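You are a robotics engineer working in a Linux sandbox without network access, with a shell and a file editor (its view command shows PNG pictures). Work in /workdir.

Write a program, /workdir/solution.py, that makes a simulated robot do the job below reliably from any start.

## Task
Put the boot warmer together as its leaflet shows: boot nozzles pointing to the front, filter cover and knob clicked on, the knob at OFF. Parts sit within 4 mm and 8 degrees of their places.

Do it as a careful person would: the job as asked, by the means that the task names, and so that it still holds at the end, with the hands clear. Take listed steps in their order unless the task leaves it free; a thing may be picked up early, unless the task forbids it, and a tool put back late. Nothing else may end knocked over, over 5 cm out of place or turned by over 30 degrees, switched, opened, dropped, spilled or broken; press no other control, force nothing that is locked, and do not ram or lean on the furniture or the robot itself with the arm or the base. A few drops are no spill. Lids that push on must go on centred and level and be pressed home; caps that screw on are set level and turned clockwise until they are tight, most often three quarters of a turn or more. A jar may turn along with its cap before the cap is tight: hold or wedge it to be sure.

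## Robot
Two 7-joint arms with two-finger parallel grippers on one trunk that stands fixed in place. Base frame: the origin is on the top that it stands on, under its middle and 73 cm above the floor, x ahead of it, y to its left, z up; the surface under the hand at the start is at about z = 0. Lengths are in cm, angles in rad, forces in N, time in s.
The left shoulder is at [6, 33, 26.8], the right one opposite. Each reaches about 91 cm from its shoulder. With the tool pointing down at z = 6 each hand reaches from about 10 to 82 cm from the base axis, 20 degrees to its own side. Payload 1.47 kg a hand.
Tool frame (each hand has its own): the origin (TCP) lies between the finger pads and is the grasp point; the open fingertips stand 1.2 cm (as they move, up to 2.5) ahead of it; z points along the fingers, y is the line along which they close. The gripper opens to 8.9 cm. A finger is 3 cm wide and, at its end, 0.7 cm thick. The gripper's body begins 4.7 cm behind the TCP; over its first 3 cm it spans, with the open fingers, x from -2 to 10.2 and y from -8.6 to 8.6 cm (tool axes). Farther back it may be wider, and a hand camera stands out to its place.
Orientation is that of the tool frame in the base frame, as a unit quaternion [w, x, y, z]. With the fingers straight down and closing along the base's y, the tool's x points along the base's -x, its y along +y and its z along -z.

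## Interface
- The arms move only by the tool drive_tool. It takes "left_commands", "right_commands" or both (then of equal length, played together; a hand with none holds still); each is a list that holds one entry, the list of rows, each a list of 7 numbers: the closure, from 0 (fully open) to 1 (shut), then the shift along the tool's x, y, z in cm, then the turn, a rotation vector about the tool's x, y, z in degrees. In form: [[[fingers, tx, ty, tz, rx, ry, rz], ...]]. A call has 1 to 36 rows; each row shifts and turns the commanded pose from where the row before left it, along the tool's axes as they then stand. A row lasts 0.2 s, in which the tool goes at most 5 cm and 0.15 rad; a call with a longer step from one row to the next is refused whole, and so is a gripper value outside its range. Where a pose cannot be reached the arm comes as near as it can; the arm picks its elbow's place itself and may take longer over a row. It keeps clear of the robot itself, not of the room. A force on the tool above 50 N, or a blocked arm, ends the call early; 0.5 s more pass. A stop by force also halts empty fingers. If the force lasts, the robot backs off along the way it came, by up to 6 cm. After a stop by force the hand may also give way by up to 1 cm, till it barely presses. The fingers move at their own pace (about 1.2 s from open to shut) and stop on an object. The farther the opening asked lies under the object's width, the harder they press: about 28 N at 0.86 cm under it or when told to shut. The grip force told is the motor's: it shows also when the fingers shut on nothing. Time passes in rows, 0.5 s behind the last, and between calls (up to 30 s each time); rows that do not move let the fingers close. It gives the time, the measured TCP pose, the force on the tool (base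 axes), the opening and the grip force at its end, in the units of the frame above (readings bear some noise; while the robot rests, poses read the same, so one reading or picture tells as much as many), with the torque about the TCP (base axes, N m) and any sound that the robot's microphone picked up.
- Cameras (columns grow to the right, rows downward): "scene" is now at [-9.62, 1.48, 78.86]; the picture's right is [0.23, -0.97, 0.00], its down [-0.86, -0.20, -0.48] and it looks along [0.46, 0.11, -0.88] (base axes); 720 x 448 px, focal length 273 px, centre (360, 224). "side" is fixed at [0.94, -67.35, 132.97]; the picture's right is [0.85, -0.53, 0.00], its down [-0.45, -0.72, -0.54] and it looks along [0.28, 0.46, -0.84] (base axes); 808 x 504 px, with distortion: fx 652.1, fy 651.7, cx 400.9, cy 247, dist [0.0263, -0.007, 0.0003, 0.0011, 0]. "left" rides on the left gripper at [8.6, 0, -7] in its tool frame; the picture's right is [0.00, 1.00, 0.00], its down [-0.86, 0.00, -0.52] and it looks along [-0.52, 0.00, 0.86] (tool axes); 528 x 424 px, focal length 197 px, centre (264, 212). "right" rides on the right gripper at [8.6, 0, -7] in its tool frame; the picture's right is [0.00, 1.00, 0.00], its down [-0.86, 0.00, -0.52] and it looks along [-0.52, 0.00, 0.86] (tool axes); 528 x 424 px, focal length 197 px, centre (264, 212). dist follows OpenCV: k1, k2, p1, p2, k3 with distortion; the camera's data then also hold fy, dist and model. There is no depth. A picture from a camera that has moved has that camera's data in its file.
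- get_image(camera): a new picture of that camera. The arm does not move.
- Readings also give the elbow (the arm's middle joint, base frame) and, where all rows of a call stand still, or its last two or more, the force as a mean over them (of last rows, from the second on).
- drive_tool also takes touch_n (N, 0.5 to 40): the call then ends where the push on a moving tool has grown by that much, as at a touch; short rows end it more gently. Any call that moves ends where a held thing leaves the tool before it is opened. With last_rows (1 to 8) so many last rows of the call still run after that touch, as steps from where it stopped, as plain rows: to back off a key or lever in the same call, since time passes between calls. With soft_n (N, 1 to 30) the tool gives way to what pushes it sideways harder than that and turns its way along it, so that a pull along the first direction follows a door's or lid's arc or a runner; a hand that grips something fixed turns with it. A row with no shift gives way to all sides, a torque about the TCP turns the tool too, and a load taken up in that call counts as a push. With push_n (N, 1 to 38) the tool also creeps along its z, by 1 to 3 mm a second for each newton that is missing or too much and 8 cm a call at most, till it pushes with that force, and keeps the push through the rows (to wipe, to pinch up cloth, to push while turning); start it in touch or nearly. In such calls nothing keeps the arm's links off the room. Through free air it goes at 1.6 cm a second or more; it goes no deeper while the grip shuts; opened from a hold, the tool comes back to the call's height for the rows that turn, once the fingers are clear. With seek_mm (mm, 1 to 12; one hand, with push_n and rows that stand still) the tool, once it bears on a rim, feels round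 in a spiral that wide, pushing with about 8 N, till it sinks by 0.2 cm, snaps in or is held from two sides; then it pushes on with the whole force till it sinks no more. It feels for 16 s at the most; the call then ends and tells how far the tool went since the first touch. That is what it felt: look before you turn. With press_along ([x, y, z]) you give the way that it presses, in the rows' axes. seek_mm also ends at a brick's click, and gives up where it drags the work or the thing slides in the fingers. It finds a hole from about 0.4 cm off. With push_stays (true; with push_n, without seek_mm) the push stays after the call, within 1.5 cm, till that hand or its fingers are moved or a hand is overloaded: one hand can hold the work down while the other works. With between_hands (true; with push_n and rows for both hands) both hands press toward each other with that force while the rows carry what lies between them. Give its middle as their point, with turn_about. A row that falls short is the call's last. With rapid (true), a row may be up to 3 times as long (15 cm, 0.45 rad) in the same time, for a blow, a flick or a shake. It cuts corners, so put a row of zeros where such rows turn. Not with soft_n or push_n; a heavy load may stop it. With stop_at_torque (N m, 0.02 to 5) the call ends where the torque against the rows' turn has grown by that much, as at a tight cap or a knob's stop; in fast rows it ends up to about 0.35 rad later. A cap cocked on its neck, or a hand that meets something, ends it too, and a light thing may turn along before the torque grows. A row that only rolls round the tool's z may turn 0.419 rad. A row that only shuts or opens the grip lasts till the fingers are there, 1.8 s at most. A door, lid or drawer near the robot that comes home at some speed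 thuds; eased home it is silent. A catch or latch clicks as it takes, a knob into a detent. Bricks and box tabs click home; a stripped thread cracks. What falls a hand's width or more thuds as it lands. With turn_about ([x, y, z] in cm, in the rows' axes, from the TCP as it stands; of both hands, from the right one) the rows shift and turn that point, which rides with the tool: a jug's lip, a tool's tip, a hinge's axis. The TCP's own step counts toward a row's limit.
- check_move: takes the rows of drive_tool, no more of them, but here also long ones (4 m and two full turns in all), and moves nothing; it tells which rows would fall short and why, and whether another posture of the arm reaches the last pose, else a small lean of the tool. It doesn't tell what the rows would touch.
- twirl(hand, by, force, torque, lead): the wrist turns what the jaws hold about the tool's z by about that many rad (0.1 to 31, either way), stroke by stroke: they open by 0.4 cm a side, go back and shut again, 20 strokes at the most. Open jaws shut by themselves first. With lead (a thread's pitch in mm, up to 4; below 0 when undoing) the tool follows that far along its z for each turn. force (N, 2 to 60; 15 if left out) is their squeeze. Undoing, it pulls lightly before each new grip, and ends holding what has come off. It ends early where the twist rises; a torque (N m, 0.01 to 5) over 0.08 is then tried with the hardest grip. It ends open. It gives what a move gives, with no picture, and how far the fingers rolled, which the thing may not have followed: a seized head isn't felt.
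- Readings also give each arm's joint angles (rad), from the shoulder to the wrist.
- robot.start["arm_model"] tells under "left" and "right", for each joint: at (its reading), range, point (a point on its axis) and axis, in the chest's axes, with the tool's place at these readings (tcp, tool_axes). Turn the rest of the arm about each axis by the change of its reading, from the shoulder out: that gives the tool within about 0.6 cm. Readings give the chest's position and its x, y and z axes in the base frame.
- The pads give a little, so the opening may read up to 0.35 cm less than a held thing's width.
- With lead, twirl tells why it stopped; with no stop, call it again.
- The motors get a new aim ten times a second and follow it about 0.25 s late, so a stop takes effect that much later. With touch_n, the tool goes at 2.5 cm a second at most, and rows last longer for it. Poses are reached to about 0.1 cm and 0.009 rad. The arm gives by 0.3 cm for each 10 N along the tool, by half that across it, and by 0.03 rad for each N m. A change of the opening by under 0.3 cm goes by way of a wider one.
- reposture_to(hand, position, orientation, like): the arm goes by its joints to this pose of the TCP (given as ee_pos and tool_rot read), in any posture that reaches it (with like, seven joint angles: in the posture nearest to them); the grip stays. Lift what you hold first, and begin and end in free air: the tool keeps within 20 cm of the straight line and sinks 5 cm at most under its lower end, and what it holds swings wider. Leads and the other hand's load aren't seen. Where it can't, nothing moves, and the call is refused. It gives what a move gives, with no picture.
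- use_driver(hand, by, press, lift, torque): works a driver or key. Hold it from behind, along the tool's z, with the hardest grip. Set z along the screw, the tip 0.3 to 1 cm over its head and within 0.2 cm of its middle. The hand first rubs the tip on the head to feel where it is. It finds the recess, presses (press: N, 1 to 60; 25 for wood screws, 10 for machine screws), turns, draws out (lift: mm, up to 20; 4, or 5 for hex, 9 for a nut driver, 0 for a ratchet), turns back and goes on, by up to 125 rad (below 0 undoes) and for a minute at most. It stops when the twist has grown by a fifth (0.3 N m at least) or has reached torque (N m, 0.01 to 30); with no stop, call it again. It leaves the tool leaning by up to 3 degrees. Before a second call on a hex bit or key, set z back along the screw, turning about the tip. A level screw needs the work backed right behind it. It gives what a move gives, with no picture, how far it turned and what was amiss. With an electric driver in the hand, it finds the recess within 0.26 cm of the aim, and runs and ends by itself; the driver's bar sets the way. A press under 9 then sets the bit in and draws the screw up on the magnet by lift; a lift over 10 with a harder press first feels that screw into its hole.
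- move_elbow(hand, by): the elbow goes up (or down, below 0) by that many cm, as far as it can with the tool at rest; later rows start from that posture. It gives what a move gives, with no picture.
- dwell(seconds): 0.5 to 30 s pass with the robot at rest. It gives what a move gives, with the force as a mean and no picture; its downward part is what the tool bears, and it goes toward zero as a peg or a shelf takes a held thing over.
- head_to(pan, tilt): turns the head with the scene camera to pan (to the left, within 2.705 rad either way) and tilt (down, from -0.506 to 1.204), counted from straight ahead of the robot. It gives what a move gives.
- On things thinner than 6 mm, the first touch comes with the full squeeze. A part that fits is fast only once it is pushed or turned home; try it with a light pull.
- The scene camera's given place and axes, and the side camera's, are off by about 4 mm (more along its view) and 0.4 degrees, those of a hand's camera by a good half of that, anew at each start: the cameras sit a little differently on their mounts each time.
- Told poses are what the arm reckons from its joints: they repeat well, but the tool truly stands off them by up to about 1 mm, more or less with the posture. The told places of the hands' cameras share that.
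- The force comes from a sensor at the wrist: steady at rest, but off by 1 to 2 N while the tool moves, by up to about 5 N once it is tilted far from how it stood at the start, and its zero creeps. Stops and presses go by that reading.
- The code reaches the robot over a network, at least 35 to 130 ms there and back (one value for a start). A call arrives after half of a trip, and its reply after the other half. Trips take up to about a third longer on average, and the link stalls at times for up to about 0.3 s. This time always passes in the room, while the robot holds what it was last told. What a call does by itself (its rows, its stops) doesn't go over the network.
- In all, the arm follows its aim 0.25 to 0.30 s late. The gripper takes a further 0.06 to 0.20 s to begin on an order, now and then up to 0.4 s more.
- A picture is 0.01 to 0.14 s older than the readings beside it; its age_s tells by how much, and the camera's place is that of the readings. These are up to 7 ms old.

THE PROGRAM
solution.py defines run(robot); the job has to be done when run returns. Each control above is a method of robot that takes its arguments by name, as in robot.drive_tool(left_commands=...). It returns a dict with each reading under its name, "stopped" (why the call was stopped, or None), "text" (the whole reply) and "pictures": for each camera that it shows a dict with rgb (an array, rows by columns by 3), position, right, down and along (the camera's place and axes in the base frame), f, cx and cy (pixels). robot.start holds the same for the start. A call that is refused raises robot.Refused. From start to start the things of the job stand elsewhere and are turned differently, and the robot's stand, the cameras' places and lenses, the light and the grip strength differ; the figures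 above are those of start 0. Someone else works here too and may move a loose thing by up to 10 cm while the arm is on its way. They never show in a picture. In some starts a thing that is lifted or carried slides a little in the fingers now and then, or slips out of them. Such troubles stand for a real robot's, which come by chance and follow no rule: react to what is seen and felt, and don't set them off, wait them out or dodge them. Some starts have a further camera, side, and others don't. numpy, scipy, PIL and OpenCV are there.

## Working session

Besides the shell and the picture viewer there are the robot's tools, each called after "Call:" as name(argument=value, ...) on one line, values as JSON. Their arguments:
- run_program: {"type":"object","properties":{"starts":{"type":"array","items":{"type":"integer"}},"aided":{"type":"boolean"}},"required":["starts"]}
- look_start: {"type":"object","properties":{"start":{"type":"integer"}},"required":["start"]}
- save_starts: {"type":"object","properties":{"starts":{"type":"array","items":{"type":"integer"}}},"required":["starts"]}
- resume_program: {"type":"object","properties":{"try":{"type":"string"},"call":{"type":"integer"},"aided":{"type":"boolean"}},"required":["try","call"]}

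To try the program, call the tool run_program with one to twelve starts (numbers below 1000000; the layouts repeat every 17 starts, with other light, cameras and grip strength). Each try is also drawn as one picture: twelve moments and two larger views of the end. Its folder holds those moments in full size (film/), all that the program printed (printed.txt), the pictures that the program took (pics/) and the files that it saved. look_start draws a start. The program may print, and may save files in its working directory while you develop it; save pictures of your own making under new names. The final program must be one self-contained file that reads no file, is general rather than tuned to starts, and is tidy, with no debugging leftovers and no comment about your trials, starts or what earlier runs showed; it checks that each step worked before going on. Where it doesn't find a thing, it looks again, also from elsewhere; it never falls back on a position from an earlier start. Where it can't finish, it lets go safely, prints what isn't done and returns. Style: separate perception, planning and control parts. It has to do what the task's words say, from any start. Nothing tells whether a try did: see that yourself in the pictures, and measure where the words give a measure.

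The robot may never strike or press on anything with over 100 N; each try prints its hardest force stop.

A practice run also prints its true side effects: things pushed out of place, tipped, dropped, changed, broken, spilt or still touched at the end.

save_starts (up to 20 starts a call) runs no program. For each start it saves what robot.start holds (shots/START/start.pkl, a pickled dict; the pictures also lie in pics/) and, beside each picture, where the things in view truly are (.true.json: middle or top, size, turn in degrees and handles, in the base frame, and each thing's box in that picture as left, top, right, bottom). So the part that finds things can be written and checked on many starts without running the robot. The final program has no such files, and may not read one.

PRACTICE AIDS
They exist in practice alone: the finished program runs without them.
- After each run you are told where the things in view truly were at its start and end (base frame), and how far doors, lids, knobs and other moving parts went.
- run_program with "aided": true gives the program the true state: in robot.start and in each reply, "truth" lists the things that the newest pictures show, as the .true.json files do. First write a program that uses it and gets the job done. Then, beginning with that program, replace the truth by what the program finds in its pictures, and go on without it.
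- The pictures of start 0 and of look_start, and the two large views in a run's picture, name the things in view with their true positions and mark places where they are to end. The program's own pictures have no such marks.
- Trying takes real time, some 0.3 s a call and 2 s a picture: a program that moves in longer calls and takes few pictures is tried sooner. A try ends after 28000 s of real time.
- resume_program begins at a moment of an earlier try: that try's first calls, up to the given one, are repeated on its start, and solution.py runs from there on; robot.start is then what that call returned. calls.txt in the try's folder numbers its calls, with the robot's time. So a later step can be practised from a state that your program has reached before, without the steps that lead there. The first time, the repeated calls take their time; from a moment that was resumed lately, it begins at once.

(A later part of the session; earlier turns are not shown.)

```bash
cd /workdir; for s in 21 25 24 28; do echo "=== $s"; grep -n -m3 -B8 -A6 "RECOVER.*out of reach" runs/012_start$s/log.txt | cut -c1-260 | head -45; done
```

```text
=== 21
73-PLAN drip trough #107 2s: left drip trough [ 17.9 -23.2   2.1] cost 3.4 w 4.4 slant 10/15 pt [ 0.  -2.1  2.3] goal [27.6  2.   7.2] back False
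74-INSPECT [ 17.94 -23.18   2.09]
75-    repos r err 9.9 from [ 0.63 -0.85  0.36  2.71  0.04  1.51 -0.74] to [ 1.04 -0.79  0.03  2.71 -0.15  1.53 -0.48]
76-  base v32,33,34 q 0.71 n 438 at [34.46  2.03  1.18] -0.11 [[34.4, 2.0, 5.3]]
77-  polish drip trough v32,33,34 at [ 18.  -23.2   2. ] q 0.74 n 898 moved [0.09 0.89] err [-0.02 -0.11 -0.09] yaw 74/253 tilt 5.7/5
78-  polish boot tube v32,33,34 at [ 31.7 -23.5   6.6] q 0.57 n 544 moved [0.09 0.19] err [ 0.05 -0.04 -0.02] yaw 67/67 tilt 0.1/0
79-PLAN drip trough #114 3s: left drip trough [ 18.  -23.2   2. ] cost 3.2 w 4.4 slant 10/15 pt [ 0.  -2.1  2.3] goal [27.7  2.   7.2] back False
80-    repos r err 22.5 from [-0.15 -0.89 -0.58  2.06 -0.46  1.84  0.55] to [-1.24 -0.62 -0.03  2.1  -0.01  1.66 -0.04]
81:RECOVER #120 the left hand didn't get through: out of reach None
82-INSPECT [ 21.69 -24.69   0.  ]
83-    repos l err 8.9 from [-0.78 -0.68 -0.3   2.09 -0.19  1.7   0.18] to [-1.24 -0.62 -0.02  2.1  -0.02  1.67 -0.04]
84-    repos r err 18.6 from [ 0.12 -0.95  0.68  2.74  0.24  1.43 -1.12] to [ 0.89 -0.73  0.01  2.74 -0.2   1.41 -0.61]
85-  base v35,36,37 q 0.83 n 436 at [34.44  2.02  1.17] 0.00 [[34.4, 2.0, 5.3]]
86-  polish drip trough v35,36,37 at [ 18.  -23.2   2. ] q 0.75 n 917 moved [0.02 0.28] err [-0.04 -0.11 -0.11] yaw 73/253 tilt 5.5/5
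87-  polish boot tube v35,36,37 at [ 31.6 -23.5   6.6] q 0.59 n 696 moved [0.02 0.26] err [ 0.04 -0.05 -0.01] yaw 67/67 tilt 0.2/0
88-PLAN drip trough #130 5s: left drip trough [ 18.  -23.2   2. ] cost 3.2 w 4.4 slant 10/15 pt [ 0.  -2.1  2.3] goal [27.6  2.   7.2] back False
89-    repos r err 19.1 from [-0.29 -0.81 -0.54  2.07 -0.39  1.79  0.45] to [-1.24 -0.62 -0.03  2.1  -0.02  1.67 -0.04]
90:RECOVER #136 the left hand didn't get through: out of reach None
91-INSPECT [ 24.9  -23.21   0.  ]
92-    repos l err 13.0 from [ 0.64  0.72  0.97  1.13 -0.43  1.63 -1.84] to [ 1.22  0.41  0.04  1.62 -0.1   1.05 -2.36]
93-    repos l err 20.1 from [ 0.43  0.98  1.37  1.39 -0.89  1.59  0.7 ] to [1.22 0.5  0.02 1.44 0.01 1.31 0.2 ]
94-  base v38,39,40 q 0.66 n 678 at [34.5   2.04  1.26] -0.05 [[34.4, 2.0, 5.3]]
95-  polish drip trough v38,39,40 at [ 18.  -23.1   2.1] q 0.60 n 987 moved [0.13 0.75] err [ 0.02 -0.02 -0.03] yaw 73/253 tilt 5.9/5
96-  polish boot tube v38,39,40 at [ 31.6 -23.5   6.6] q 0.57 n 495 moved [0.05 0.4 ] err [ 0.05 -0.02  0.03] yaw 67/67 tilt 0.1/0
97-PLAN drip trough #144 2s: left drip trough [ 18.  -23.1   2.1] cost 3.3 w 4.4 slant 10/15 pt [ 0.  -2.1  2.3] goal [27.7  2.   7.3] back False
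98:RECOVER #148 the left hand didn't get through: out of reach None
99-INSPECT [ 22.63 -24.4    0.  ]
100-    repos l err 13.1 from [-0.56 -0.72 -0.42  2.08 -0.27  1.74  0.29] to [-1.24 -0.62 -0.03  2.1  -0.02  1.67 -0.04]
101-    repos r err 22.6 from [ 0.31 -1.11  0.63  2.65  0.21  1.54 -1.49] to [ 1.18 -0.85  0.01  2.64 -0.26  1.57 -0.88]
102-    repos r err 6.8 from [ 0.1  -0.83 -0.24  2.62  0.12  1.52  0.99] to [-0.21 -0.8   0.    2.61  0.26  1.57  0.81]
103-  base v41,42,43 q 0.76 n 555 at [34.43  2.01  1.2 ] -0.01 [[34.4, 2.0, 5.3]]
104-  polish drip trough v41,42,43 at [ 18.  -23.2   2. ] q 0.75 n 790 moved [0.1  1.04] err [-0.01 -0.11 -0.07] yaw 74/253 tilt 5.6/5
=== 25
75-    #112 t237 r push_n=10 seek_mm=4 [34.27 -8.58 11.44] F [-0.6  0.5  0.2] gap 3.05 [-0.03, 0.01, -0.08] snap SANK
76-    #113 t238 r touch_n=10 [34.25 -8.58 11.44] F [-0.2  0.6  0.3] gap 3.05  TOUCH
77-  inserted True
78-  base v35 q 0.81 n 438 at [34.47 -3.02  1.19] 0.05 [[34.4, -3.0, 5.3]]
79-  standing timer knob v35 q 0.55 n 42 moved [-0.02  0.01  0.  ] [ 0.2  0.2 -0.6] err [ 0.05 -0.01 -0.06] yaw -1/-1 tilt 0.3/0
80-  misfit knob 0.08
81-PLAN drip trough #116 2s: left drip trough [ 23.5 -29.5   2.4] cost 1.8 w 4.4 slant 1/0 pt [0.  0.  1.8] goal [27.7 -3.   7.2] back False
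82-    repos r err 18.8 from [-0.31 -0.82 -0.53  2.07 -0.39  1.79  0.44] to [-1.33 -0.62  0.03  2.1   0.02  1.67 -0.08]
83:RECOVER #121 the left hand didn't get through: out of reach None
84-INSPECT [ 25.13 -28.5    0.  ]
85-    repos l err 6.1 from [-0.93 -0.64 -0.21  2.08 -0.13  1.68  0.1 ] to [-1.24 -0.62 -0.02  2.09 -0.02  1.67 -0.04]
86-    repos r err 17.2 from [-0.02 -0.94  0.64  2.76  0.18  1.35 -1.26] to [ 0.69 -0.76  0.01  2.76 -0.26  1.37 -0.79]
87-    repos r err 10.9 from [-0.2  -1.18  0.31  2.92  0.39  1.35  1.94] to [ 0.17 -1.12  0.    2.93  0.09  1.26  2.25]
88-  base v36,37,38 q 0.69 n 576 at [34.48 -2.98  1.16] 0.05 [[34.4, -3.0, 5.3]]
89-  polish drip trough v36,37,38 at [ 23.5 -29.5   2.4] q 0.67 n 1035 moved [0.04 0.46] err [ 0.08 -0.07 -0.02] yaw 123/123 tilt 1.4/0
90-PLAN drip trough #131 2s: left drip trough [ 23.5 -29.5   2.4] cost 1.8 w 4.4 slant 1/0 pt [0.  0.  1.8] goal [27.7 -3.   7.2] back False
91-    repos r err 30.4 from [ 0.16 -1.06 -0.64  2.03 -0.6   1.99  0.76] to [-1.32 -0.62  0.03  2.1   0.02  1.67 -0.08]
92:RECOVER #136 the left hand didn't get through: out of reach None
93-INSPECT [ 25.21 -28.33   0.  ]
94-    repos r err 17.3 from [-0.03 -0.94  0.64  2.76  0.18  1.35 -1.27] to [ 0.7  -0.75  0.01  2.76 -0.26  1.37 -0.78]
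95-    repos r err 10.9 from [-0.19 -1.17  0.32  2.91  0.39  1.34  1.95] to [ 0.18 -1.11  0.01  2.93  0.09  1.26  2.25]
96-  base v39,40,41 q 0.69 n 581 at [34.46 -2.98  1.16] 0.05 [[34.4, -3.0, 5.3]]
97-  polish drip trough v39,40,41 at [ 23.5 -29.5   2.4] q 0.67 n 1034 moved [0.03 0.1 ] err [ 0.08 -0.07  0.01] yaw 123/123 tilt 1.4/0
98-PLAN drip trough #146 3s: left drip trough [ 23.5 -29.5   2.4] cost 1.9 w 4.4 slant 1/0 pt [0.  0.  1.8] goal [27.7 -3.   7.2] back False
99-    repos r err 30.3 from [ 0.16 -1.05 -0.64  2.03 -0.6   1.99  0.76] to [-1.33 -0.62  0.03  2.1   0.02  1.67 -0.08]
100:RECOVER #151 the left hand didn't get through: out of reach None
101-INSPECT [ 25.21 -28.38   0.  ]
102-    repos r err 17.4 from [-0.02 -0.95  0.65  2.76  0.19  1.35 -1.27] to [ 0.7  -0.75  0.01  2.76 -0.27  1.37 -0.78]
103-    repos r err 10.8 from [-0.19 -1.16  0.31  2.92  0.39  1.34  1.95] to [ 0.18 -1.11  0.    2.93  0.09  1.26  2.25]
104-  base v42,43,44 q 0.73 n 581 at [34.48 -2.98  1.16] 0.06 [[34.4, -3.0, 5.3]]
105-  polish drip trough v42,43,44 at [ 23.5 -29.5   2.4] q 0.68 n 1037 moved [0.03 0.21] err [ 0.06 -0.06 -0.02] yaw 123/123 tilt 1.3/0
106-PLAN drip trough #160 5s: left drip trough [ 23.5 -29.5   2.4] cost 1.8 w 4.4 slant 1/0 pt [0.  0.  1.8] goal [27.7 -3.   7.2] back False
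=== 24
133-    #199 t421 r touch_n=5 [33.5  -3.2  11.13] F [ 0.2  0.4 -2.5] gap 3.04 snap TOUCH
134-    #200 t422 r touch_n=10 [33.5  -3.2  11.13] F [-0.7 -0.6  0.2] gap 3.04  TOUCH
135-  inserted True
136-  base v70 q 0.86 n 523 at [33.87  2.02  1.24] 1.55 [[33.8, 2.0, 5.3]]
137-  standing timer knob v70 q 0.57 n 42 moved [-0.01 -0.   -0.  ] [ 0.1 -0.1 -0.7] err [ 0.   -0.   -0.01] yaw 1/0 tilt 0.2/0
138-  misfit knob 0.08
139-PLAN drip trough #203 6s: left drip trough [ 22.2 -24.9   2.4] cost 1.1 w 4.4 slant 0/0 pt [0.  0.  1.8] goal [27.1  1.8  7.2] back False
140-    repos r err 6.9 from [-0.89 -0.65 -0.24  2.09 -0.15  1.68  0.12] to [-1.23 -0.62 -0.03  2.1  -0.02  1.66 -0.04]
141:RECOVER #209 the left hand didn't get through: out of reach None
142-INSPECT [ 22.32 -24.95   0.  ]
143-    repos r err 18.4 from [ 0.1  -0.94  0.68  2.73  0.23  1.41 -1.13] to [ 0.87 -0.72  0.01  2.74 -0.22  1.4  -0.62]
144-  base v71,72,73 q 0.71 n 432 at [33.89  2.04  1.24] 1.61 [[33.8, 2.0, 5.3]]
145-  polish drip trough v71,72,73 at [ 22.3 -25.    2.4] q 0.69 n 946 moved [0.09 0.28] err [ 0.01  0.02 -0.  ] yaw 35/35 tilt 0.1/0
146-PLAN drip trough #217 3s: left drip trough [ 22.3 -25.    2.4] cost 1.1 w 4.4 slant 0/0 pt [0.  0.  1.8] goal [27.1  1.8  7.2] back False
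147-    repos r err 20.1 from [-0.25 -0.84 -0.55  2.07 -0.41  1.8   0.47] to [-1.24 -0.62 -0.03  2.09 -0.02  1.67 -0.04]
148:RECOVER #223 the left hand didn't get through: out of reach None
149-INSPECT [ 22.18 -24.9    0.  ]
150-    repos l err 6.5 from [-0.91 -0.65 -0.22  2.09 -0.13  1.68  0.12] to [-1.24 -0.62 -0.02  2.1  -0.02  1.66 -0.04]
151-    repos r err 18.1 from [ 0.11 -0.94  0.68  2.74  0.23  1.41 -1.12] to [ 0.87 -0.73  0.02  2.74 -0.21  1.41 -0.62]
152-  base v74,75,76 q 0.73 n 436 at [33.89  2.04  1.24] 1.65 [[33.8, 2.0, 5.3]]
153-  polish drip trough v74,75,76 at [ 22.3 -25.    2.4] q 0.70 n 945 moved [0.05 0.38] err [-0.    0.01 -0.05] yaw 35/35 tilt 0.5/0
154-PLAN drip trough #232 6s: left drip trough [ 22.3 -25.    2.4] cost 1.2 w 4.4 slant 0/0 pt [0.  0.  1.8] goal [27.1  1.8  7.2] back False
155-    repos r err 19.9 from [-0.25 -0.83 -0.56  2.07 -0.41  1.8   0.48] to [-1.24 -0.62 -0.02  2.09 -0.02  1.67 -0.04]
156:RECOVER #238 the left hand didn't get through: out of reach None
157-INSPECT [ 22.34 -24.99   0.  ]
158-    repos r err 18.3 from [ 0.1  -0.94  0.69  2.74  0.23  1.41 -1.13] to [ 0.87 -0.73  0.01  2.74 -0.21  1.4  -0.64]
159-  base v77,78,79 q 0.73 n 433 at [33.92  2.03  1.25] 1.59 [[33.8, 2.0, 5.3]]
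160-  polish drip trough v77,78,79 at [ 22.3 -25.    2.3] q 0.73 n 942 moved [0.   0.14] err [-0.    0.01 -0.05] yaw 35/35 tilt 0.4/0
161-PLAN drip trough #246 2s: left drip trough [ 22.3 -25.    2.3] cost 1.1 w 4.4 slant 0/0 pt [0.  0.  1.8] goal [27.1  1.8  7.2] back False
162-    repos r err 20.2 from [-0.24 -0.84 -0.55  2.07 -0.41  1.81  0.48] to [-1.24 -0.62 -0.03  2.1  -0.02  1.67 -0.04]
=== 28
136-    #190 t394 l touch_n=5 [40.94 -3.32 19.12] F [-0.2  0.2 -0.1] gap 4.16  
137-    #191 t397 l touch_n=5 [40.96 -3.32 16.27] F [-0.7 -0.1  1. ] gap 4.16  TOUCH
138-    #192 t399 l touch_n=10 [40.98 -3.36 16.27] F [-1.3 -0.6  0.8] gap 4.16  TOUCH
139-  inserted True
140-  base v53 q 0.79 n 167 at [34.39  1.96  1.26] -0.16 [[34.4, 2.0, 5.3]]
141-  standing boot tube v53 q 0.77 n 123 moved [ 0.   -0.02 -0.  ] [ 0.5 -0.2  0.2] err [-0.01 -0.05  0.07] yaw 0/0 tilt 0.4/0
142-  misfit right lower boot tube 0.07
143-PLAN left upper boot tube #195 7s: left boot tube [ 25.2 -24.4   6.6] cost 0.4 w 4.2 slant 0/0 pt [0.  0.  8.4] goal [41.   7.2 14.6] back False
144:RECOVER #198 the left hand didn't get through: out of reach None
145-INSPECT [ 25.84 -24.08   0.  ]
146-    repos l err 8.3 from [-0.81 -0.66 -0.29  2.1  -0.17  1.68  0.16] to [-1.24 -0.62 -0.03  2.1  -0.02  1.67 -0.04]
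147-    repos r err 15.7 from [ 0.02 -0.79  0.7   2.67  0.18  1.32 -1.12] to [ 0.79 -0.59  0.01  2.66 -0.24  1.33 -0.68]
148-    repos r err 11.7 from [-0.04 -1.07  0.37  2.88  0.42  1.27  2.13] to [ 0.37 -1.01  0.01  2.9   0.09  1.18  2.44]
149-  base v54,55,56 q 0.77 n 405 at [34.39  2.03  1.16] -0.02 [[34.4, 2.0, 5.3]]
150-  polish glove paddle v54,55,56 at [ 33.2 -21.3   5.9] q 0.78 n 436 moved [0.1  0.59] err [-0.    0.   -0.06] yaw -10/-10 tilt 0.0/0
151-  polish boot tube v54,55,56 at [ 25.3 -24.3   6.6] q 0.63 n 487 moved [0.05 1.47] err [-0.05 -0.01 -0.01] yaw 16/-73 tilt 0.1/0
152-PLAN left upper boot tube #208 7s: left boot tube [ 25.3 -24.3   6.6] cost 0.4 w 4.2 slant 0/0 pt [0.  0.  8.4] goal [41.   7.2 14.6] back False
153-    repos r err 32.3 from [ 0.24 -1.1  -0.64  2.02 -0.64  2.04  0.81] to [-1.24 -0.62 -0.02  2.1  -0.01  1.67 -0.04]
154:RECOVER #213 the left hand didn't get through: out of reach None
155-INSPECT [ 25.96 -24.02   0.  ]
156-    repos r err 7.6 from [ 0.28 -1.06  0.19  2.71  0.09  1.42 -2.25] to [ 0.56 -1.03  0.01  2.71 -0.09  1.42 -2.04]
157-    repos r err 7.7 from [ 0.09 -0.52  0.49  2.56  0.06  1.35 -0.57] to [ 0.64 -0.46  0.    2.55 -0.14  1.36 -0.36]
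158-  base v57,58,59 q 0.76 n 491 at [34.36  2.03  1.19] 0.07 [[34.4, 2.0, 5.3]]
159-  polish glove paddle v57,58,59 at [ 33.2 -21.3   6. ] q 0.78 n 340 moved [0.03 0.14] err [-0.01  0.01 -0.04] yaw -10/-10 tilt 0.0/0
160-  polish boot tube v57,58,59 at [ 25.2 -24.3   6.6] q 0.64 n 444 moved [0.02 1.33] err [-0.06  0.    0.  ] yaw 17/-73 tilt 0.0/0
161-PLAN left upper boot tube #222 6s: left boot tube [ 25.2 -24.3   6.6] cost 0.4 w 4.2 slant 0/0 pt [0.  0.  8.4] goal [41.   7.2 14.6] back False
162-    repos r err 17.8 from [-0.34 -0.79 -0.53  2.07 -0.37  1.78  0.41] to [-1.24 -0.62 -0.03  2.1  -0.02  1.67 -0.04]
163:RECOVER #227 the left hand didn't get through: out of reach None
164-INSPECT [ 25.85 -23.84   0.  ]
165-    repos l err 10.3 from [ 0.66  0.68  0.84  1.37 -0.46  1.4   0.45] to [1.22 0.54 0.02 1.38 0.01 1.33 0.18]
166-  base v60,61,62 q 0.64 n 394 at [34.6   2.09  1.13] -0.09 [[34.4, 2.0, 5.3]]
167-  polish glove paddle v60,61,62 at [ 33.4 -21.3   5.9] q 0.69 n 303 moved [0.21 0.28] err [ 0.2   0.03 -0.06] yaw -10/-10 tilt 0.0/0
168-  polish boot tube v60,61,62 at [ 25.4 -24.3   6.6] q 0.51 n 480 moved [0.15 0.25] err [ 0.09  0.01 -0.02] yaw 18/-73 tilt 0.1/0
169-PLAN left upper boot tube #234 11s: left boot tube [ 25.4 -24.3   6.6] cost 0.4 w 4.2 slant 0/0 pt [0.  0.  8.4] goal [41.2  7.3 14.5] back False
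```

```bash
cd /workdir; grep -v "repos" runs/012_start17/log.txt | cut -c1-220 | sed -n '75,215p'
```

```text
  base v36,37,38 q 0.69 n 362 at [34.3   2.04  1.14] 0.09 [[34.4, 2.0, 5.3]]
  polish drip trough v36,37,38 at [ 22.5 -26.5   2.3] q 0.68 n 922 moved [0.13 1.32] err [-0.04 -0.04 -0.11] yaw 56/56 tilt 0.3/0
PLAN drip trough #139 4s: left drip trough [ 22.5 -26.5   2.3] cost 1.3 w 4.4 slant 0/0 pt [0.  0.  1.8] goal [27.5  2.   7.1] back False
RECOVER #145 the left hand didn't get through: out of reach None
INSPECT [ 22.34 -26.55   0.  ]
  base v39,40,41 q 0.69 n 320 at [34.29  2.05  1.11] 0.11 [[34.4, 2.0, 5.3]]
  polish drip trough v39,40,41 at [ 22.5 -26.5   2.4] q 0.68 n 934 moved [0.08 0.36] err [-0.03 -0.03 -0.03] yaw 56/56 tilt 0.0/0
PLAN drip trough #154 2s: left drip trough [ 22.5 -26.5   2.4] cost 1.3 w 4.4 slant 0/0 pt [0.  0.  1.8] goal [27.5  2.   7.1] back False
RECOVER #160 the left hand didn't get through: out of reach None
INSPECT [ 22.38 -26.5    0.  ]
  base v42,43,44 q 0.69 n 332 at [34.3   2.05  1.09] 0.04 [[34.4, 2.0, 5.3]]
  polish drip trough v42,43,44 at [ 22.5 -26.5   2.3] q 0.67 n 933 moved [0.06 0.36] err [-0.03 -0.05 -0.09] yaw 56/56 tilt 0.4/0
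PLAN drip trough #168 2s: left drip trough [ 22.5 -26.5   2.3] cost 2.0 w 4.4 slant 15/15 pt [ 0.  -0.1  2.3] goal [27.5  2.   7.1] back False
  polish drip trough v45 at [ 22.4 -26.5   2.3] q 0.63 n 343 moved [0.05 6.67] err [-0.08 -0.04 -0.1 ] yaw 56/56 tilt 6.6/0
  polish drip trough v45,46 at [ 22.5 -26.5   2.4] q 0.56 n 831 moved [0.15 8.28] err [ 0.04  0.04 -0.04] yaw 56/56 tilt 1.7/0
    #177 t434 l touch_n=6 [ 22.97 -26.92   5.1 ] F [-0.3 -0.2 -0.1] gap 5.81  
  grip gap 4.39 F [-0.4 -0.2  0.1]
  held drip trough v47 q 0.63 n 530 in tool [0.04 0.03 0.33] [-1.4  0.3  0.2] err [-0.02  0.01  0.05] yaw 1/1 tilt 1.2/0
  base v47 q 0.73 n 217 at [34.39  2.    1.15] 0.20 [[34.4, 2.0, 5.3]]
  insert: home [27.53  1.33 11.44]
    #183 t448 l touch_n=5 [27.58  1.41 13.03] F [-0.8  0.1  0. ] gap 4.39  
    #184 t450 l touch_n=5 [27.5   1.37 11.54] F [-0.6 -0.1  0.7] gap 4.39  TOUCH
    #185 t452 l touch_n=10 [27.55  1.26 11.53] F [-0.8  0.1  0.2] gap 4.39  TOUCH
  inserted True
  base v48 q 0.82 n 314 at [34.38  2.03  1.12] 0.04 [[34.4, 2.0, 5.3]]
  standing drip trough v48 q 0.63 n 235 moved [-0.06  0.04  0.  ] [ 1.1  0.1 -0.2] err [ 0.02  0.06 -0.08] yaw -0/0 tilt 1.1/0
  misfit drip trough 0.17
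PLAN left lower boot tube #188 8s: left boot tube [52.  31.8  6.6] cost 0.4 w 4.2 slant 0/0 pt [0.  0.  8.4] goal [41.   7.2  5.9] back False
  polish boot tube v49 at [52.1 31.9  6.6] q 0.54 n 129 moved [0.07 0.9 ] err [-0.04  0.07 -0.  ] yaw 36/36 tilt 0.0/0
  polish boot tube v49,50 at [52.  31.8  6.6] q 0.59 n 298 moved [0.05 0.39] err [-0.07  0.03 -0.  ] yaw 36/36 tilt 0.1/0
    #194 t473 l touch_n=6 [52.04 31.77 11.42] F [-0.6 -0.1 -0.1] gap 5.64  
  grip gap 4.16 F [-0.5 -0.1  0.1]
  held boot tube v51 q 0.52 n 205 in tool [ 0.05 -0.05  0.09] [0.9 0.5 0. ] err [-0.03  0.01 -0.05] yaw 0/0 tilt 1.0/0
  base v51 q 0.66 n 353 at [34.37  1.98  1.15] 0.13 [[34.4, 2.0, 5.3]]
  insert: home [40.96  7.22 16.21]
    #200 t484 l touch_n=5 [41.04  7.29 19.07] F [-0.5 -0.1 -0.5] gap 4.16  
    #201 t486 l touch_n=5 [41.    7.29 18.2 ] F [-0.8  0.6 -0.4] gap 4.16  TOUCH
    #202 t504 l push_n=10 seek_mm=4 [41.04  7.37 16.27] F [-2.2  1.6  7.2] gap 4.16 [0.03, 0.16, -0.01] 
    #203 t506 l touch_n=10 [41.06  7.41 16.27] F [ 0.2 -0.5  0.3] gap 4.16  TOUCH
  inserted True
  base v52 q 0.71 n 293 at [34.3   2.05  1.15] 0.37 [[34.4, 2.1, 5.3]]
  standing boot tube v52 q 0.69 n 121 moved [ 0.06  0.07 -0.  ] [ 0.1 -0.3 -0.4] err [-0.07  0.05 -0.05] yaw -0/0 tilt 0.3/0
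  misfit left lower boot tube 0.23
PLAN right lower boot tube #206 12s: left boot tube [ 46.5 -18.3   6.6] cost 0.4 w 4.2 slant 0/0 pt [0.  0.  8.4] goal [40.9 -3.1  5.9] back False
  polish boot tube v53 at [ 46.5 -18.2   6.6] q 0.73 n 129 moved [0.04 0.92] err [ 0.02  0.05 -0.  ] yaw 61/151 tilt 0.0/0
  polish boot tube v53,54 at [ 46.5 -18.2   6.6] q 0.73 n 298 moved [0.02 0.13] err [ 0.    0.06 -0.01] yaw 61/151 tilt 0.1/0
    #212 t524 l touch_n=6 [ 46.48 -18.24  11.38] F [-0.6  0.2 -0.2] gap 5.61  
  grip gap 4.16 F [-0.5  0.2  0. ]
  held boot tube v55 q 0.46 n 187 in tool [-0.11 -0.11  0.21] [0.8 0.7 0.2] err [-0.12  0.06 -0.01] yaw 90/180 tilt 0.9/0
  base v55 q 0.62 n 273 at [34.32  2.09  1.16] 0.28 [[34.4, 2.1, 5.3]]
  insert: home [41.11 -3.12 16.33]
    #218 t534 l touch_n=5 [41.09 -3.04 19.2 ] F [-0.6  0.  -0.5] gap 4.16  
    #219 t538 l touch_n=5 [41.07 -3.1  16.21] F [-0.5  0.9  0.3] gap 4.16  TOUCH
    #220 t539 l touch_n=10 [41.1  -3.07 16.21] F [-1.   1.   0.4] gap 4.16  TOUCH
  inserted True
  base v56 q 0.67 n 247 at [34.32  2.05  1.16] 0.35 [[34.4, 2.0, 5.3]]
  standing boot tube v56 q 0.72 n 121 moved [ 0.04 -0.01 -0.  ] [-0.  -0.1  0.4] err [-0.01  0.08 -0.05] yaw 91/181 tilt 0.1/0
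  misfit right lower boot tube 0.1
PLAN left upper boot tube #223 5s: right boot tube [ 46.8 -32.4   6.6] cost 0.4 w 4.2 slant 0/0 pt [0.  0.  8.4] goal [40.9  7.3 14.6] back False
  polish boot tube v57 at [ 46.8 -32.4   6.6] q 0.64 n 128 moved [0.05 0.3 ] err [-0.03 -0.01 -0.  ] yaw 16/-74 tilt 0.0/0
  polish boot tube v57,58 at [ 46.8 -32.4   6.6] q 0.53 n 297 moved [0.02 0.43] err [-0.03 -0.03 -0.  ] yaw 16/-74 tilt 0.1/0
    #231 t564 r touch_n=6 [ 46.74 -32.41  11.45] F [1.3 0.  0. ] gap 5.64  
  grip gap 4.16 F [1.3 0.  0.3]
  held boot tube v59 q 0.53 n 195 in tool [ 0.01 -0.1   0.44] [ 0.4 -0.1 -0.6] err [-0.03 -0.05 -0.1 ] yaw 91/0 tilt 0.5/0
  base v59 q 0.81 n 154 at [34.39  2.03  1.15] 0.32 [[34.4, 2.0, 5.3]]
  standing boot tube v59 q 0.51 n 55 moved [ 0.05 -0.    0.  ] [-0.1 -0.3  0. ] err [ 0.01 -0.04 -0.04] yaw 0/0 tilt 0.3/0
  held boot tube v60 q 0.58 n 204 in tool [ 0.14  0.02 -0.28] [-0.5 -1.   0.2] err [-0.04  0.08  0.17] yaw 90/0 tilt 1.2/1
  base v60 q 0.78 n 120 at [34.39  2.01  1.15] 0.29 [[34.4, 2.0, 5.3]]
  standing boot tube v60 q 0.68 n 56 moved [ 0.04 -0.02  0.  ] [-0.1 -0.4  0.1] err [ 0.01 -0.05 -0.04] yaw 0/0 tilt 0.4/0
  insert: home [41.06  7.   24.87]
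    #240 t580 r touch_n=5 [41.16  7.06 27.82] F [ 1.5  0.1 -0.4] gap 4.16  
    #241 t584 r touch_n=5 [41.06  7.04 25.61] F [1.5 0.3 0.4] gap 4.16  TOUCH
    #242 t585 r touch_n=10 [41.09  7.07 25.6 ] F [1.4 0.3 0.7] gap 4.16  TOUCH
    #243 t603 r push_n=10 seek_mm=4 [41.06  7.16 25.54] F [-0.5 -1.3  8.8] gap 4.16 [0.0, 0.09, -0.06] 
    #244 t604 r touch_n=10 [41.08  7.14 25.56] F [1.1 0.6 0.8] gap 4.16  TOUCH
  inserted False
  held boot tube v61 q 0.57 n 192 in tool [-0.14 -0.03  0.58] [ 0.4 -0.6 -0.5] err [-0.04  0.03 -0.  ] yaw 91/0 tilt 0.8/1
  base v61 q 0.79 n 118 at [34.42  2.03  1.15] 0.38 [[34.4, 2.1, 5.3]]
  standing boot tube v61 q 0.59 n 57 moved [-0.01 -0.05  0.  ] [ 0.1 -0.4  0.3] err [ 0.06 -0.09 -0.04] yaw 1/1 tilt 0.4/0
  held boot tube v62 q 0.56 n 192 in tool [-0.03  0.   -0.03] [-0.  -0.3  0.3] err [-0.09 -0.01  0.09] yaw 90/0 tilt 0.4/0
  base v62 q 0.80 n 154 at [34.38  2.    1.15] 0.26 [[34.4, 2.1, 5.3]]
  standing boot tube v62 q 0.68 n 55 moved [ 0.01 -0.04  0.  ] [ 0.  -0.4  0.6] err [ 0.06 -0.11 -0.04] yaw 1/1 tilt 0.4/0
  insert: home [41.    7.   25.43]
    #250 t612 r touch_n=5 [41.05  7.04 28.31] F [ 1.1  0.  -0.6] gap 4.16  
    #251 t616 r touch_n=5 [41.05  7.1  25.54] F [ 1.  -0.1  0.5] gap 4.16  TOUCH
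    #252 t617 r touch_n=10 [41.05  7.09 25.54] F [ 1.1 -0.1  0.7] gap 4.16  TOUCH
  inserted True
  base v63 q 0.79 n 167 at [34.4   2.04  1.15] 0.30 [[34.4, 2.1, 5.3]]
  standing boot tube v63 q 0.78 n 116 moved [ 0.02  0.01 -0.  ] [ 0.2 -0.4 -0.2] err [-0.03 -0.07 -0.05] yaw 91/0 tilt 0.5/0
  misfit left upper boot tube 0.08
PLAN right upper boot tube #255 2s: left boot tube [35.2 55.4  2.1] cost 3.0 w 4.2 slant 45/45 pt [0.  0.  8.4] goal [41.  -3.1 14.5] back False
INSPECT [35.15 55.42  2.1 ]
  base v64,65,66 q 0.56 n 158 at [34.45  2.01  1.15] 0.01 []
  polish boot nozzle v64,65,66 at [37.9 41.   4.7] q 0.62 n 222 moved [0.09 0.88] err [-0.06 -0.04  0.  ] yaw 1/0 tilt 0.1/0
  polish boot tube v64,65,66 at [35.2 55.4  2.1] q 0.49 n 360 moved [0.04 0.25] err [-0.02  0.04 -0.01] yaw 4/252 tilt 90.0/90
PLAN right upper boot tube #263 1s: left boot tube [35.2 55.4  2.1] cost 3.0 w 4.2 slant 45/45 pt [0.  0.  8.4] goal [41.  -3.2 14.5] back False
  polish boot tube v67 at [35.  54.9  2.1] q 0.38 n 123 moved [0.6  0.38] err [-0.19 -0.54  0.  ] yaw -103/252 tilt 90.0/90
RECOVER #268 the boot tube isn't as it was [35.01 54.86  2.1 ]
INSPECT [35.01 54.86  2.1 ]
  base v69,70,71 q 0.57 n 159 at [34.43  1.92  1.15] 0.05 []
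  polish boot nozzle v69,70,71 at [37.9 41.   4.7] q 0.59 n 252 moved [0.02 0.04] err [-0.06 -0.03  0.01] yaw 1/0 tilt 0.1/0
  polish boot tube v69,70,71 at [35.  54.8  2.1] q 0.09 n 325 moved [  0.07 179.83] err [7.61 0.49 0.  ] yaw -85/229 tilt 90.0/90
  find_parts v69,70,71 1s thorough False wanted 1 left ['boot tube']
  find_parts v69,70,71 1s thorough False wanted 1 left ['boot tube']
  polish boot tube v69,70,71 at [27.4 54.3  2.1] q 0.46 n 343 moved [ 0.85 24.68] err [-0.   -0.03  0.  ] yaw 64/229 tilt 90.0/90
  find_parts v69,70,71 9s thorough True wanted 1 left []
PLAN right upper boot tube #275 5s: left boot tube [27.4 54.3  2.1] cost 3.0 w 4.2 slant 45/45 pt [0.  0.  8.4] goal [41.  -3.3 14.5] back False
INSPECT [27.4  54.27  2.1 ]
  base v72,73,74 q 0.52 n 145 at [34.42  1.88  1.14] 0.13 []
  polish boot tube v72,73,74 at [27.4 54.3  2.1] q 0.45 n 315 moved [0.04 0.51] err [-0.04 -0.04 -0.  ] yaw -106/229 tilt 90.0/90
PLAN right upper boot tube #281 2s: left boot tube [27.4 54.3  2.1] cost 3.0 w 4.2 slant 45/45 pt [0.  0.  8.4] goal [41.  -3.3 14.5] back False
  polish boot tube v75 at [27.3 54.2  2.1] q 0.31 n 126 moved [0.1  1.02] err [-0.13 -0.09  0.  ] yaw -95/229 tilt 90.0/90
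RECOVER #284 the boot tube isn't as it was [27.36 54.26  2.1 ]
INSPECT [27.36 54.26  2.1 ]
  base v76,77,78 q 0.55 n 141 at [34.44  1.88  1.14] 0.15 []
  polish boot tube v76,77,78 at [27.4 54.3  2.1] q 0.48 n 317 moved [0.02 0.11] err [-0.02 -0.04 -0.01] yaw -168/229 tilt 90.0/90
PLAN right upper boot tube #290 1s: left boot tube [27.4 54.3  2.1] cost 3.0 w 4.2 slant 45/45 pt [0.  0.  8.4] goal [41.  -3.3 14.5] back False
  polish boot tube v79 at [27.1 54.1  2.1] q 0.30 n 124 moved [0.29 2.1 ] err [-0.28 -0.16  0.  ] yaw 167/229 tilt 90.0/90
RECOVER #293 the boot tube isn't as it was [27.38 54.26  2.09]
INSPECT [27.38 54.26  2.09]
  base v80,81,82 q 0.53 n 141 at [34.44  1.95  1.14] 0.18 []
  polish boot tube v80,81,82 at [27.4 54.3  2.1] q 0.46 n 316 moved [0.01 0.06] err [-0.02 -0.03 -0.01] yaw -116/229 tilt 90.0/90
PLAN right upper boot tube #300 1s: left boot tube [27.4 54.3  2.1] cost 3.0 w 4.2 slant 45/45 pt [0.  0.  8.4] goal [41.  -3.3 14.5] back False
  polish boot tube v83 at [27.7 54.7  2.1] q 0.29 n 131 moved [0.5  0.67] err [0.27 0.38 0.  ] yaw 156/229 tilt 90.0/90
RECOVER #303 the boot tube isn't as it was [27.38 54.27  2.09]
INSPECT [27.38 54.27  2.09]
  base v84,85,86 q 0.52 n 142 at [34.44  1.88  1.14] 0.20 []
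  polish boot tube v84,85,86 at [27.4 54.3  2.1] q 0.45 n 315 moved [0.02 0.07] err [-0.04 -0.02 -0.01] yaw 6/229 tilt 90.0/90
PLAN right upper boot tube #309 1s: left boot tube [27.4 54.3  2.1] cost 3.0 w 4.2 slant 45/45 pt [0.  0.  8.4] goal [41.  -3.3 14.5] back False
  polish boot tube v87 at [27.2 54.1  2.1] q 0.33 n 124 moved [0.27 1.34] err [-0.23 -0.21  0.  ] yaw -153/229 tilt 90.0/90
RECOVER #312 the boot tube isn't as it was [27.36 54.28  2.09]
INSPECT [27.36 54.28  2.09]
  base v88,89,90 q 0.52 n 141 at [34.43  1.94  1.14] 0.01 []
  polish boot tube v88,89,90 at [27.4 54.3  2.1] q 0.47 n 315 moved [0.01 0.22] err [-0.03 -0.03 -0.01] yaw 102/229 tilt 90.0/90
PLAN right upper boot tube #318 2s: left boot tube [27.4 54.3  2.1] cost 3.0 w 4.2 slant 45/45 pt [0.  0.  8.4] goal [41.  -3.3 14.5] back False
  polish boot tube v91 at [28.1 55.2  2.1] q 0.29 n 135 moved [1.23 0.04] err [0.72 0.94 0.  ] yaw -85/229 tilt 90.0/90
RECOVER #321 the boot tube isn't as it was [27.37 54.27  2.09]
INSPECT [27.37 54.27  2.09]
  base v92,93,94 q 0.52 n 141 at [34.47  1.91  1.14] 0.12 []
  polish boot tube v92,93,94 at [27.4 54.3  2.1] q 0.43 n 315 moved [0.02 0.07] err [-0.02 -0.01 -0.  ] yaw -112/229 tilt 90.0/90
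PLAN right upper boot tube #328 1s: left boot tube [27.4 54.3  2.1] cost 3.0 w 4.2 slant 45/45 pt [0.  0.  8.4] goal [41.  -3.3 14.5] back False
```

```bash
cd /workdir; cat dev/load.py; grep -v "repos" runs/012_start17/log.txt | cut -c1-220 | sed -n '216,300p'
```

```text
import pickle,sys,json,glob,time,os
_SRC=sorted(glob.glob('/workdir/src/s*.py'))
for _f in _SRC: exec(compile(open(_f).read(),_f,'exec'))
np.set_printoptions(precision=2,suppress=True,linewidth=200)
def start(s): return pickle.load(open(f'/workdir/shots/{s}/start.pkl','rb'))
def survey(s): return pickle.load(open(f'/workdir/data/survey{s}.pkl','rb'))
KINDS={k.name:k for k,_ in STOCK}
def upright_truth(truth):
    out=[]
    for t in truth:
        k=KINDS.get(t['name'])
        if k and t['tilt']==0:
            T=turn(Z,t['yaw']+90); T[:3,3]=np.array(t['centre'])-T[:3,:3]@k.shape.middle; out.append((k,T))
    return out
def base_y(truth): return [t['centre'][1] for t in truth if t['name']=='boot warmer base'][0]
def views_of(d):
    chest=pose(None,(0.01,0.01,26.8)); arms={h:Arm(d['arm_model'][h],chest) for h in HANDS}; cams={h:Camera() for h in HANDS}; out=[]
    for sh in d['shots']:
        B=Boxes()
        for h,(T,q,g) in sh['state'].items():
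            B=B+(arms[h].boxes(q)[5:]+hand_boxes(g).grown(0.1)[:12].at(T) if h==sh['hand'] else arms[h].boxes(q)+hand_boxes(g).at(T))
        v=View(sh['pic'],cams[sh['hand']],sh['state'][sh['hand']][0],B); v.tag=sh['tag']; v.hand=sh['hand']; out.append(v)
    return out,cams
def draw(view,items,box=None,sc=3,gain=1.,pad=8):
    im=cv2.resize(np.clip(view.rgb[:,:,::-1]*gain,0,255).astype(np.uint8),None,fx=sc,fy=sc,interpolation=cv2.INTER_CUBIC); pts=[]
    for shape,T,occ in items:
        P,uv,n,ty=outline(shape,T,view,occ)
        for u,k in zip(uv,ty):
            cv2.circle(im,tuple(int(round(v*4)) for v in (u+0.5)*sc-0.5),4,[(0,255,0),(255,0,255),(0,255,255)][k],-1,cv2.LINE_AA,2); pts.append(u)
    if box is None and pts:
        pts=np.array(pts); box=[*np.maximum(pts.min(0)-pad,0),*(pts.max(0)+pad)]
    if box is not None:
        x0,y0,x1,y1=[int(v*sc) for v in box]; im=im[y0:y1,x0:x1]
    return im
def wire(im,v,B,sc,col=(0,255,0)):
    for c in B.corners():
        uv,z=v.project(c)
        if z.min()<1: continue
        for i in range(8):
            for b in(1,2,4):
                if not i&b: cv2.line(im,tuple(int(x) for x in (uv[i]+.5)*sc),tuple(int(x) for x in (uv[i|b]+.5)*sc),col,1,cv2.LINE_AA)
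def montage(ims,out='/tmp/m.png',W=1800):
    rows=[];cur=[];w=0
    for i in ims:
        i=i[:,:W]
        if w+i.shape[1]>W: rows.append(cur);cur=[];w=0
        cur.append(i); w+=i.shape[1]
    rows.append(cur); R=[]
    for r in rows:
        H=max(i.shape[0] for i in r); x=np.hstack([cv2.copyMakeBorder(i,0,H-i.shape[0],0,0,0) for i in r]); R.append(cv2.copyMakeBorder(x,0,2,0,W-x.shape[1],0))
    cv2.imwrite(out,np.vstack(R))
def calibrated(s):
    d=survey(s); V,cams=views_of(d); c=pickle.load(open('/workdir/data/calib.pkl','rb'))[s]
    for h in HANDS: cams[h].correction,cams[h].table=c['cams'][h]
    return d,V,cams,c['base'],c['board']
def scene_of(s):
    d,V,cams,base,board=calibrated(s); l,tp,th,cp,ch=pickle.load(open('/workdir/data/scenes.pkl','rb'))[s]
    return d,V,Scene(base,board,l,Boxes(tp,th),Boxes(cp,ch))
def full_scene(s):
    P,base,board,leaflet,t,c=pickle.load(open(f'/workdir/data/parts{s}.pkl','rb'))
    return Scene(base,board,leaflet,Boxes(*t),Boxes(*c),[Thing(KINDS[n],T) for n,T in P])
def arms_of(s):
    st=start(s); return {h:Arm(st['arm_model'][h],pose(np.array(st['chest axes']).T,st['chest position'])) for h in HANDS}
NAMED={p.name:p for p in PLACES}
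def runview(run,n):
    d=pickle.load(open(f'/workdir/runs/{run}/v{n:03d}.pkl','rb'))
    R=d['told'][:3,:3]
    pic=dict(right=R[:,0],down=R[:,1],along=R[:,2],position=d['told'][:3,3],rgb=cv2.imdecode(d['png'],1)[:,:,::-1].copy(),f=d['focal'],cx=d['centre'][0]+.5,cy=d['centre'][1]+.5)
    v=View(pic,Camera(*d['cam']),d['tool'],Boxes(*d['robot'])); v.d=d; v.n=n
    return v
def runscene(v):
    s=v.d['scene']
    return Scene(s['base'],s['board'],s['leaflet'],Boxes(*s['table']),Boxes(*s['clutter']),[Thing(KINDS[n],T) for n,T in s['loose']],{NAMED[n]:T for n,T in s['fitted']})
  polish boot tube v95 at [27.3 54.2  2.1] q 0.32 n 126 moved [0.15 1.  ] err [-0.13 -0.11  0.  ] yaw -81/229 tilt 90.0/90
RECOVER #331 the boot tube isn't as it was [27.38 54.29  2.1 ]
INSPECT [27.38 54.29  2.1 ]
  base v96,97,98 q 0.53 n 145 at [34.45  1.89  1.14] 0.19 []
  polish boot tube v96,97,98 at [27.4 54.3  2.1] q 0.46 n 313 moved [0.02 0.1 ] err [-0.04 -0.03 -0.01] yaw -119/229 tilt 90.0/90
PLAN right upper boot tube #337 1s: left boot tube [27.4 54.3  2.1] cost 3.0 w 4.2 slant 45/45 pt [0.  0.  8.4] goal [41.  -3.3 14.5] back False
  polish boot tube v99 at [27.3 54.2  2.1] q 0.32 n 128 moved [0.13 1.04] err [-0.11 -0.14 -0.  ] yaw 49/229 tilt 90.0/90
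RECOVER #340 the boot tube isn't as it was [27.36 54.27  2.09]
INSPECT [27.36 54.27  2.09]
  base v100,101,102 q 0.54 n 142 at [34.43  1.88  1.14] -0.01 []
  polish boot tube v100,101,102 at [27.4 54.2  2.1] q 0.45 n 316 moved [0.04 0.13] err [-0.01 -0.06 -0.01] yaw 19/229 tilt 90.0/90
PLAN right upper boot tube #346 1s: left boot tube [27.4 54.2  2.1] cost 3.0 w 4.2 slant 45/45 pt [0.  0.  8.4] goal [41.  -3.3 14.5] back False
  polish boot tube v103 at [27.3 54.2  2.1] q 0.31 n 127 moved [0.09 1.  ] err [-0.09 -0.11 -0.  ] yaw 59/229 tilt 90.0/90
RECOVER #349 the boot tube isn't as it was [27.39 54.24  2.09]
INSPECT [27.39 54.24  2.09]
  base v104,105,106 q 0.54 n 141 at [34.44  1.91  1.14] 0.19 []
  polish boot tube v104,105,106 at [27.4 54.3  2.1] q 0.46 n 316 moved [0.05 0.16] err [-0.02 -0.01 -0.  ] yaw -74/229 tilt 90.0/90
PLAN right upper boot tube #356 1s: left boot tube [27.4 54.3  2.1] cost 3.0 w 4.2 slant 45/45 pt [0.  0.  8.4] goal [41.  -3.3 14.5] back False
  polish boot tube v107 at [27.3 54.2  2.1] q 0.38 n 125 moved [0.16 1.53] err [-0.15 -0.1   0.  ] yaw -138/229 tilt 90.0/90
  polish boot tube v107,108 at [27.7 54.7  2.1] q 0.36 n 283 moved [0.67 1.72] err [ 0.34  0.36 -0.01] yaw 44/229 tilt 90.1/90
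    #362 t865 l touch_n=6 [30.43 57.87  3.28] F [ 0.5 -0.3 -1.4] gap 5.54  
  grip gap 4.16 F [ 0.3 -0.2 -1.1]
  held boot tube v109 q 0.70 n 142 in tool [-0.89  0.03  0.3 ] [ 0.3 -4.5  0.2] err [-0.09  0.62 -0.12] yaw 90/90 tilt 4.6/3
  base v109 q 0.70 n 93 at [34.23  2.1   1.15] 0.23 [[34.4, 2.1, 5.3]]
  standing boot tube v109 q 0.00 n 0 moved [0. 0. 0.] [0. 0. 0.] err [ 0.03 -0.18 -0.05] yaw 90/181 tilt 0.0/0
  held boot tube v110 q 0.70 n 141 in tool [-0.09  0.01 -0.01] [-0.  -0.8  0.2] err [-0.05  0.67 -0.16] yaw 90/90 tilt 0.7/8
  base v110 q 0.64 n 77 at [34.26  2.11  1.15] 0.28 [[34.4, 2.1, 5.3]]
  standing boot tube v110 q 0.00 n 0 moved [0. 0. 0.] [0. 0. 0.] err [ 0.03 -0.18 -0.05] yaw 90/181 tilt 0.0/0
  insert: home [41.11 -2.05 25.  ]
    #370 t882 l touch_n=5 [41.13 -2.01 27.89] F [-0.1 -0.1 -1.5] gap 4.16  
    #371 t884 l touch_n=5 [41.16 -2.13 26.92] F [-0.3  0.  -0.1] gap 4.16  TOUCH
    #372 t902 l push_n=10 seek_mm=4 [41.12 -2.08 26.87] F [-1.4  0.8  7.2] gap 4.16 [-0.02, 0.02, -0.05] 
  inserted False
  held boot tube v111 q 0.71 n 142 in tool [ 0.01 -0.02 -0.02] [-0.1 -0.4 -0.3] err [-0.08  0.66 -0.14] yaw 90/90 tilt 0.4/9
  base v111 q 0.65 n 70 at [34.3   2.08  1.15] 0.20 [[34.4, 2.0, 5.3]]
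  standing boot tube v111 q 0.00 n 0 moved [0. 0. 0.] [0. 0. 0.] err [ 0.03 -0.18 -0.05] yaw 90/180 tilt 0.0/0
  insert: home [41.07 -2.02 24.96]
    #376 t907 l touch_n=5 [41.08 -2.07 27.83] F [-0.1  0.  -1.3] gap 4.16  
    #377 t909 l touch_n=5 [41.1  -2.02 26.9 ] F [-0.2  0.   0. ] gap 4.16  TOUCH
    #378 t926 l push_n=10 seek_mm=4 [41.1  -2.06 26.81] F [-2.   1.   7.9] gap 4.16 [0.04, -0.02, -0.05] 
  inserted False
    #380 t935 l  [19.46 53.78 28.05] F [ 0.3 -0.7 -4.1] gap 0.0 thud, thud stopped in row 32 (left hand): the held thing left the tool; the commanded pose is now the measured one
    #381 t943 l touch_n=4 [19.69 54.04 10.89] F [ 0.3 -0.2 -1.2] gap 0.0  
    #382 t948 l touch_n=4 [19.89 54.22  2.83] F [ 0.7 -0.1 -0.2] gap 0.0  TOUCH
```

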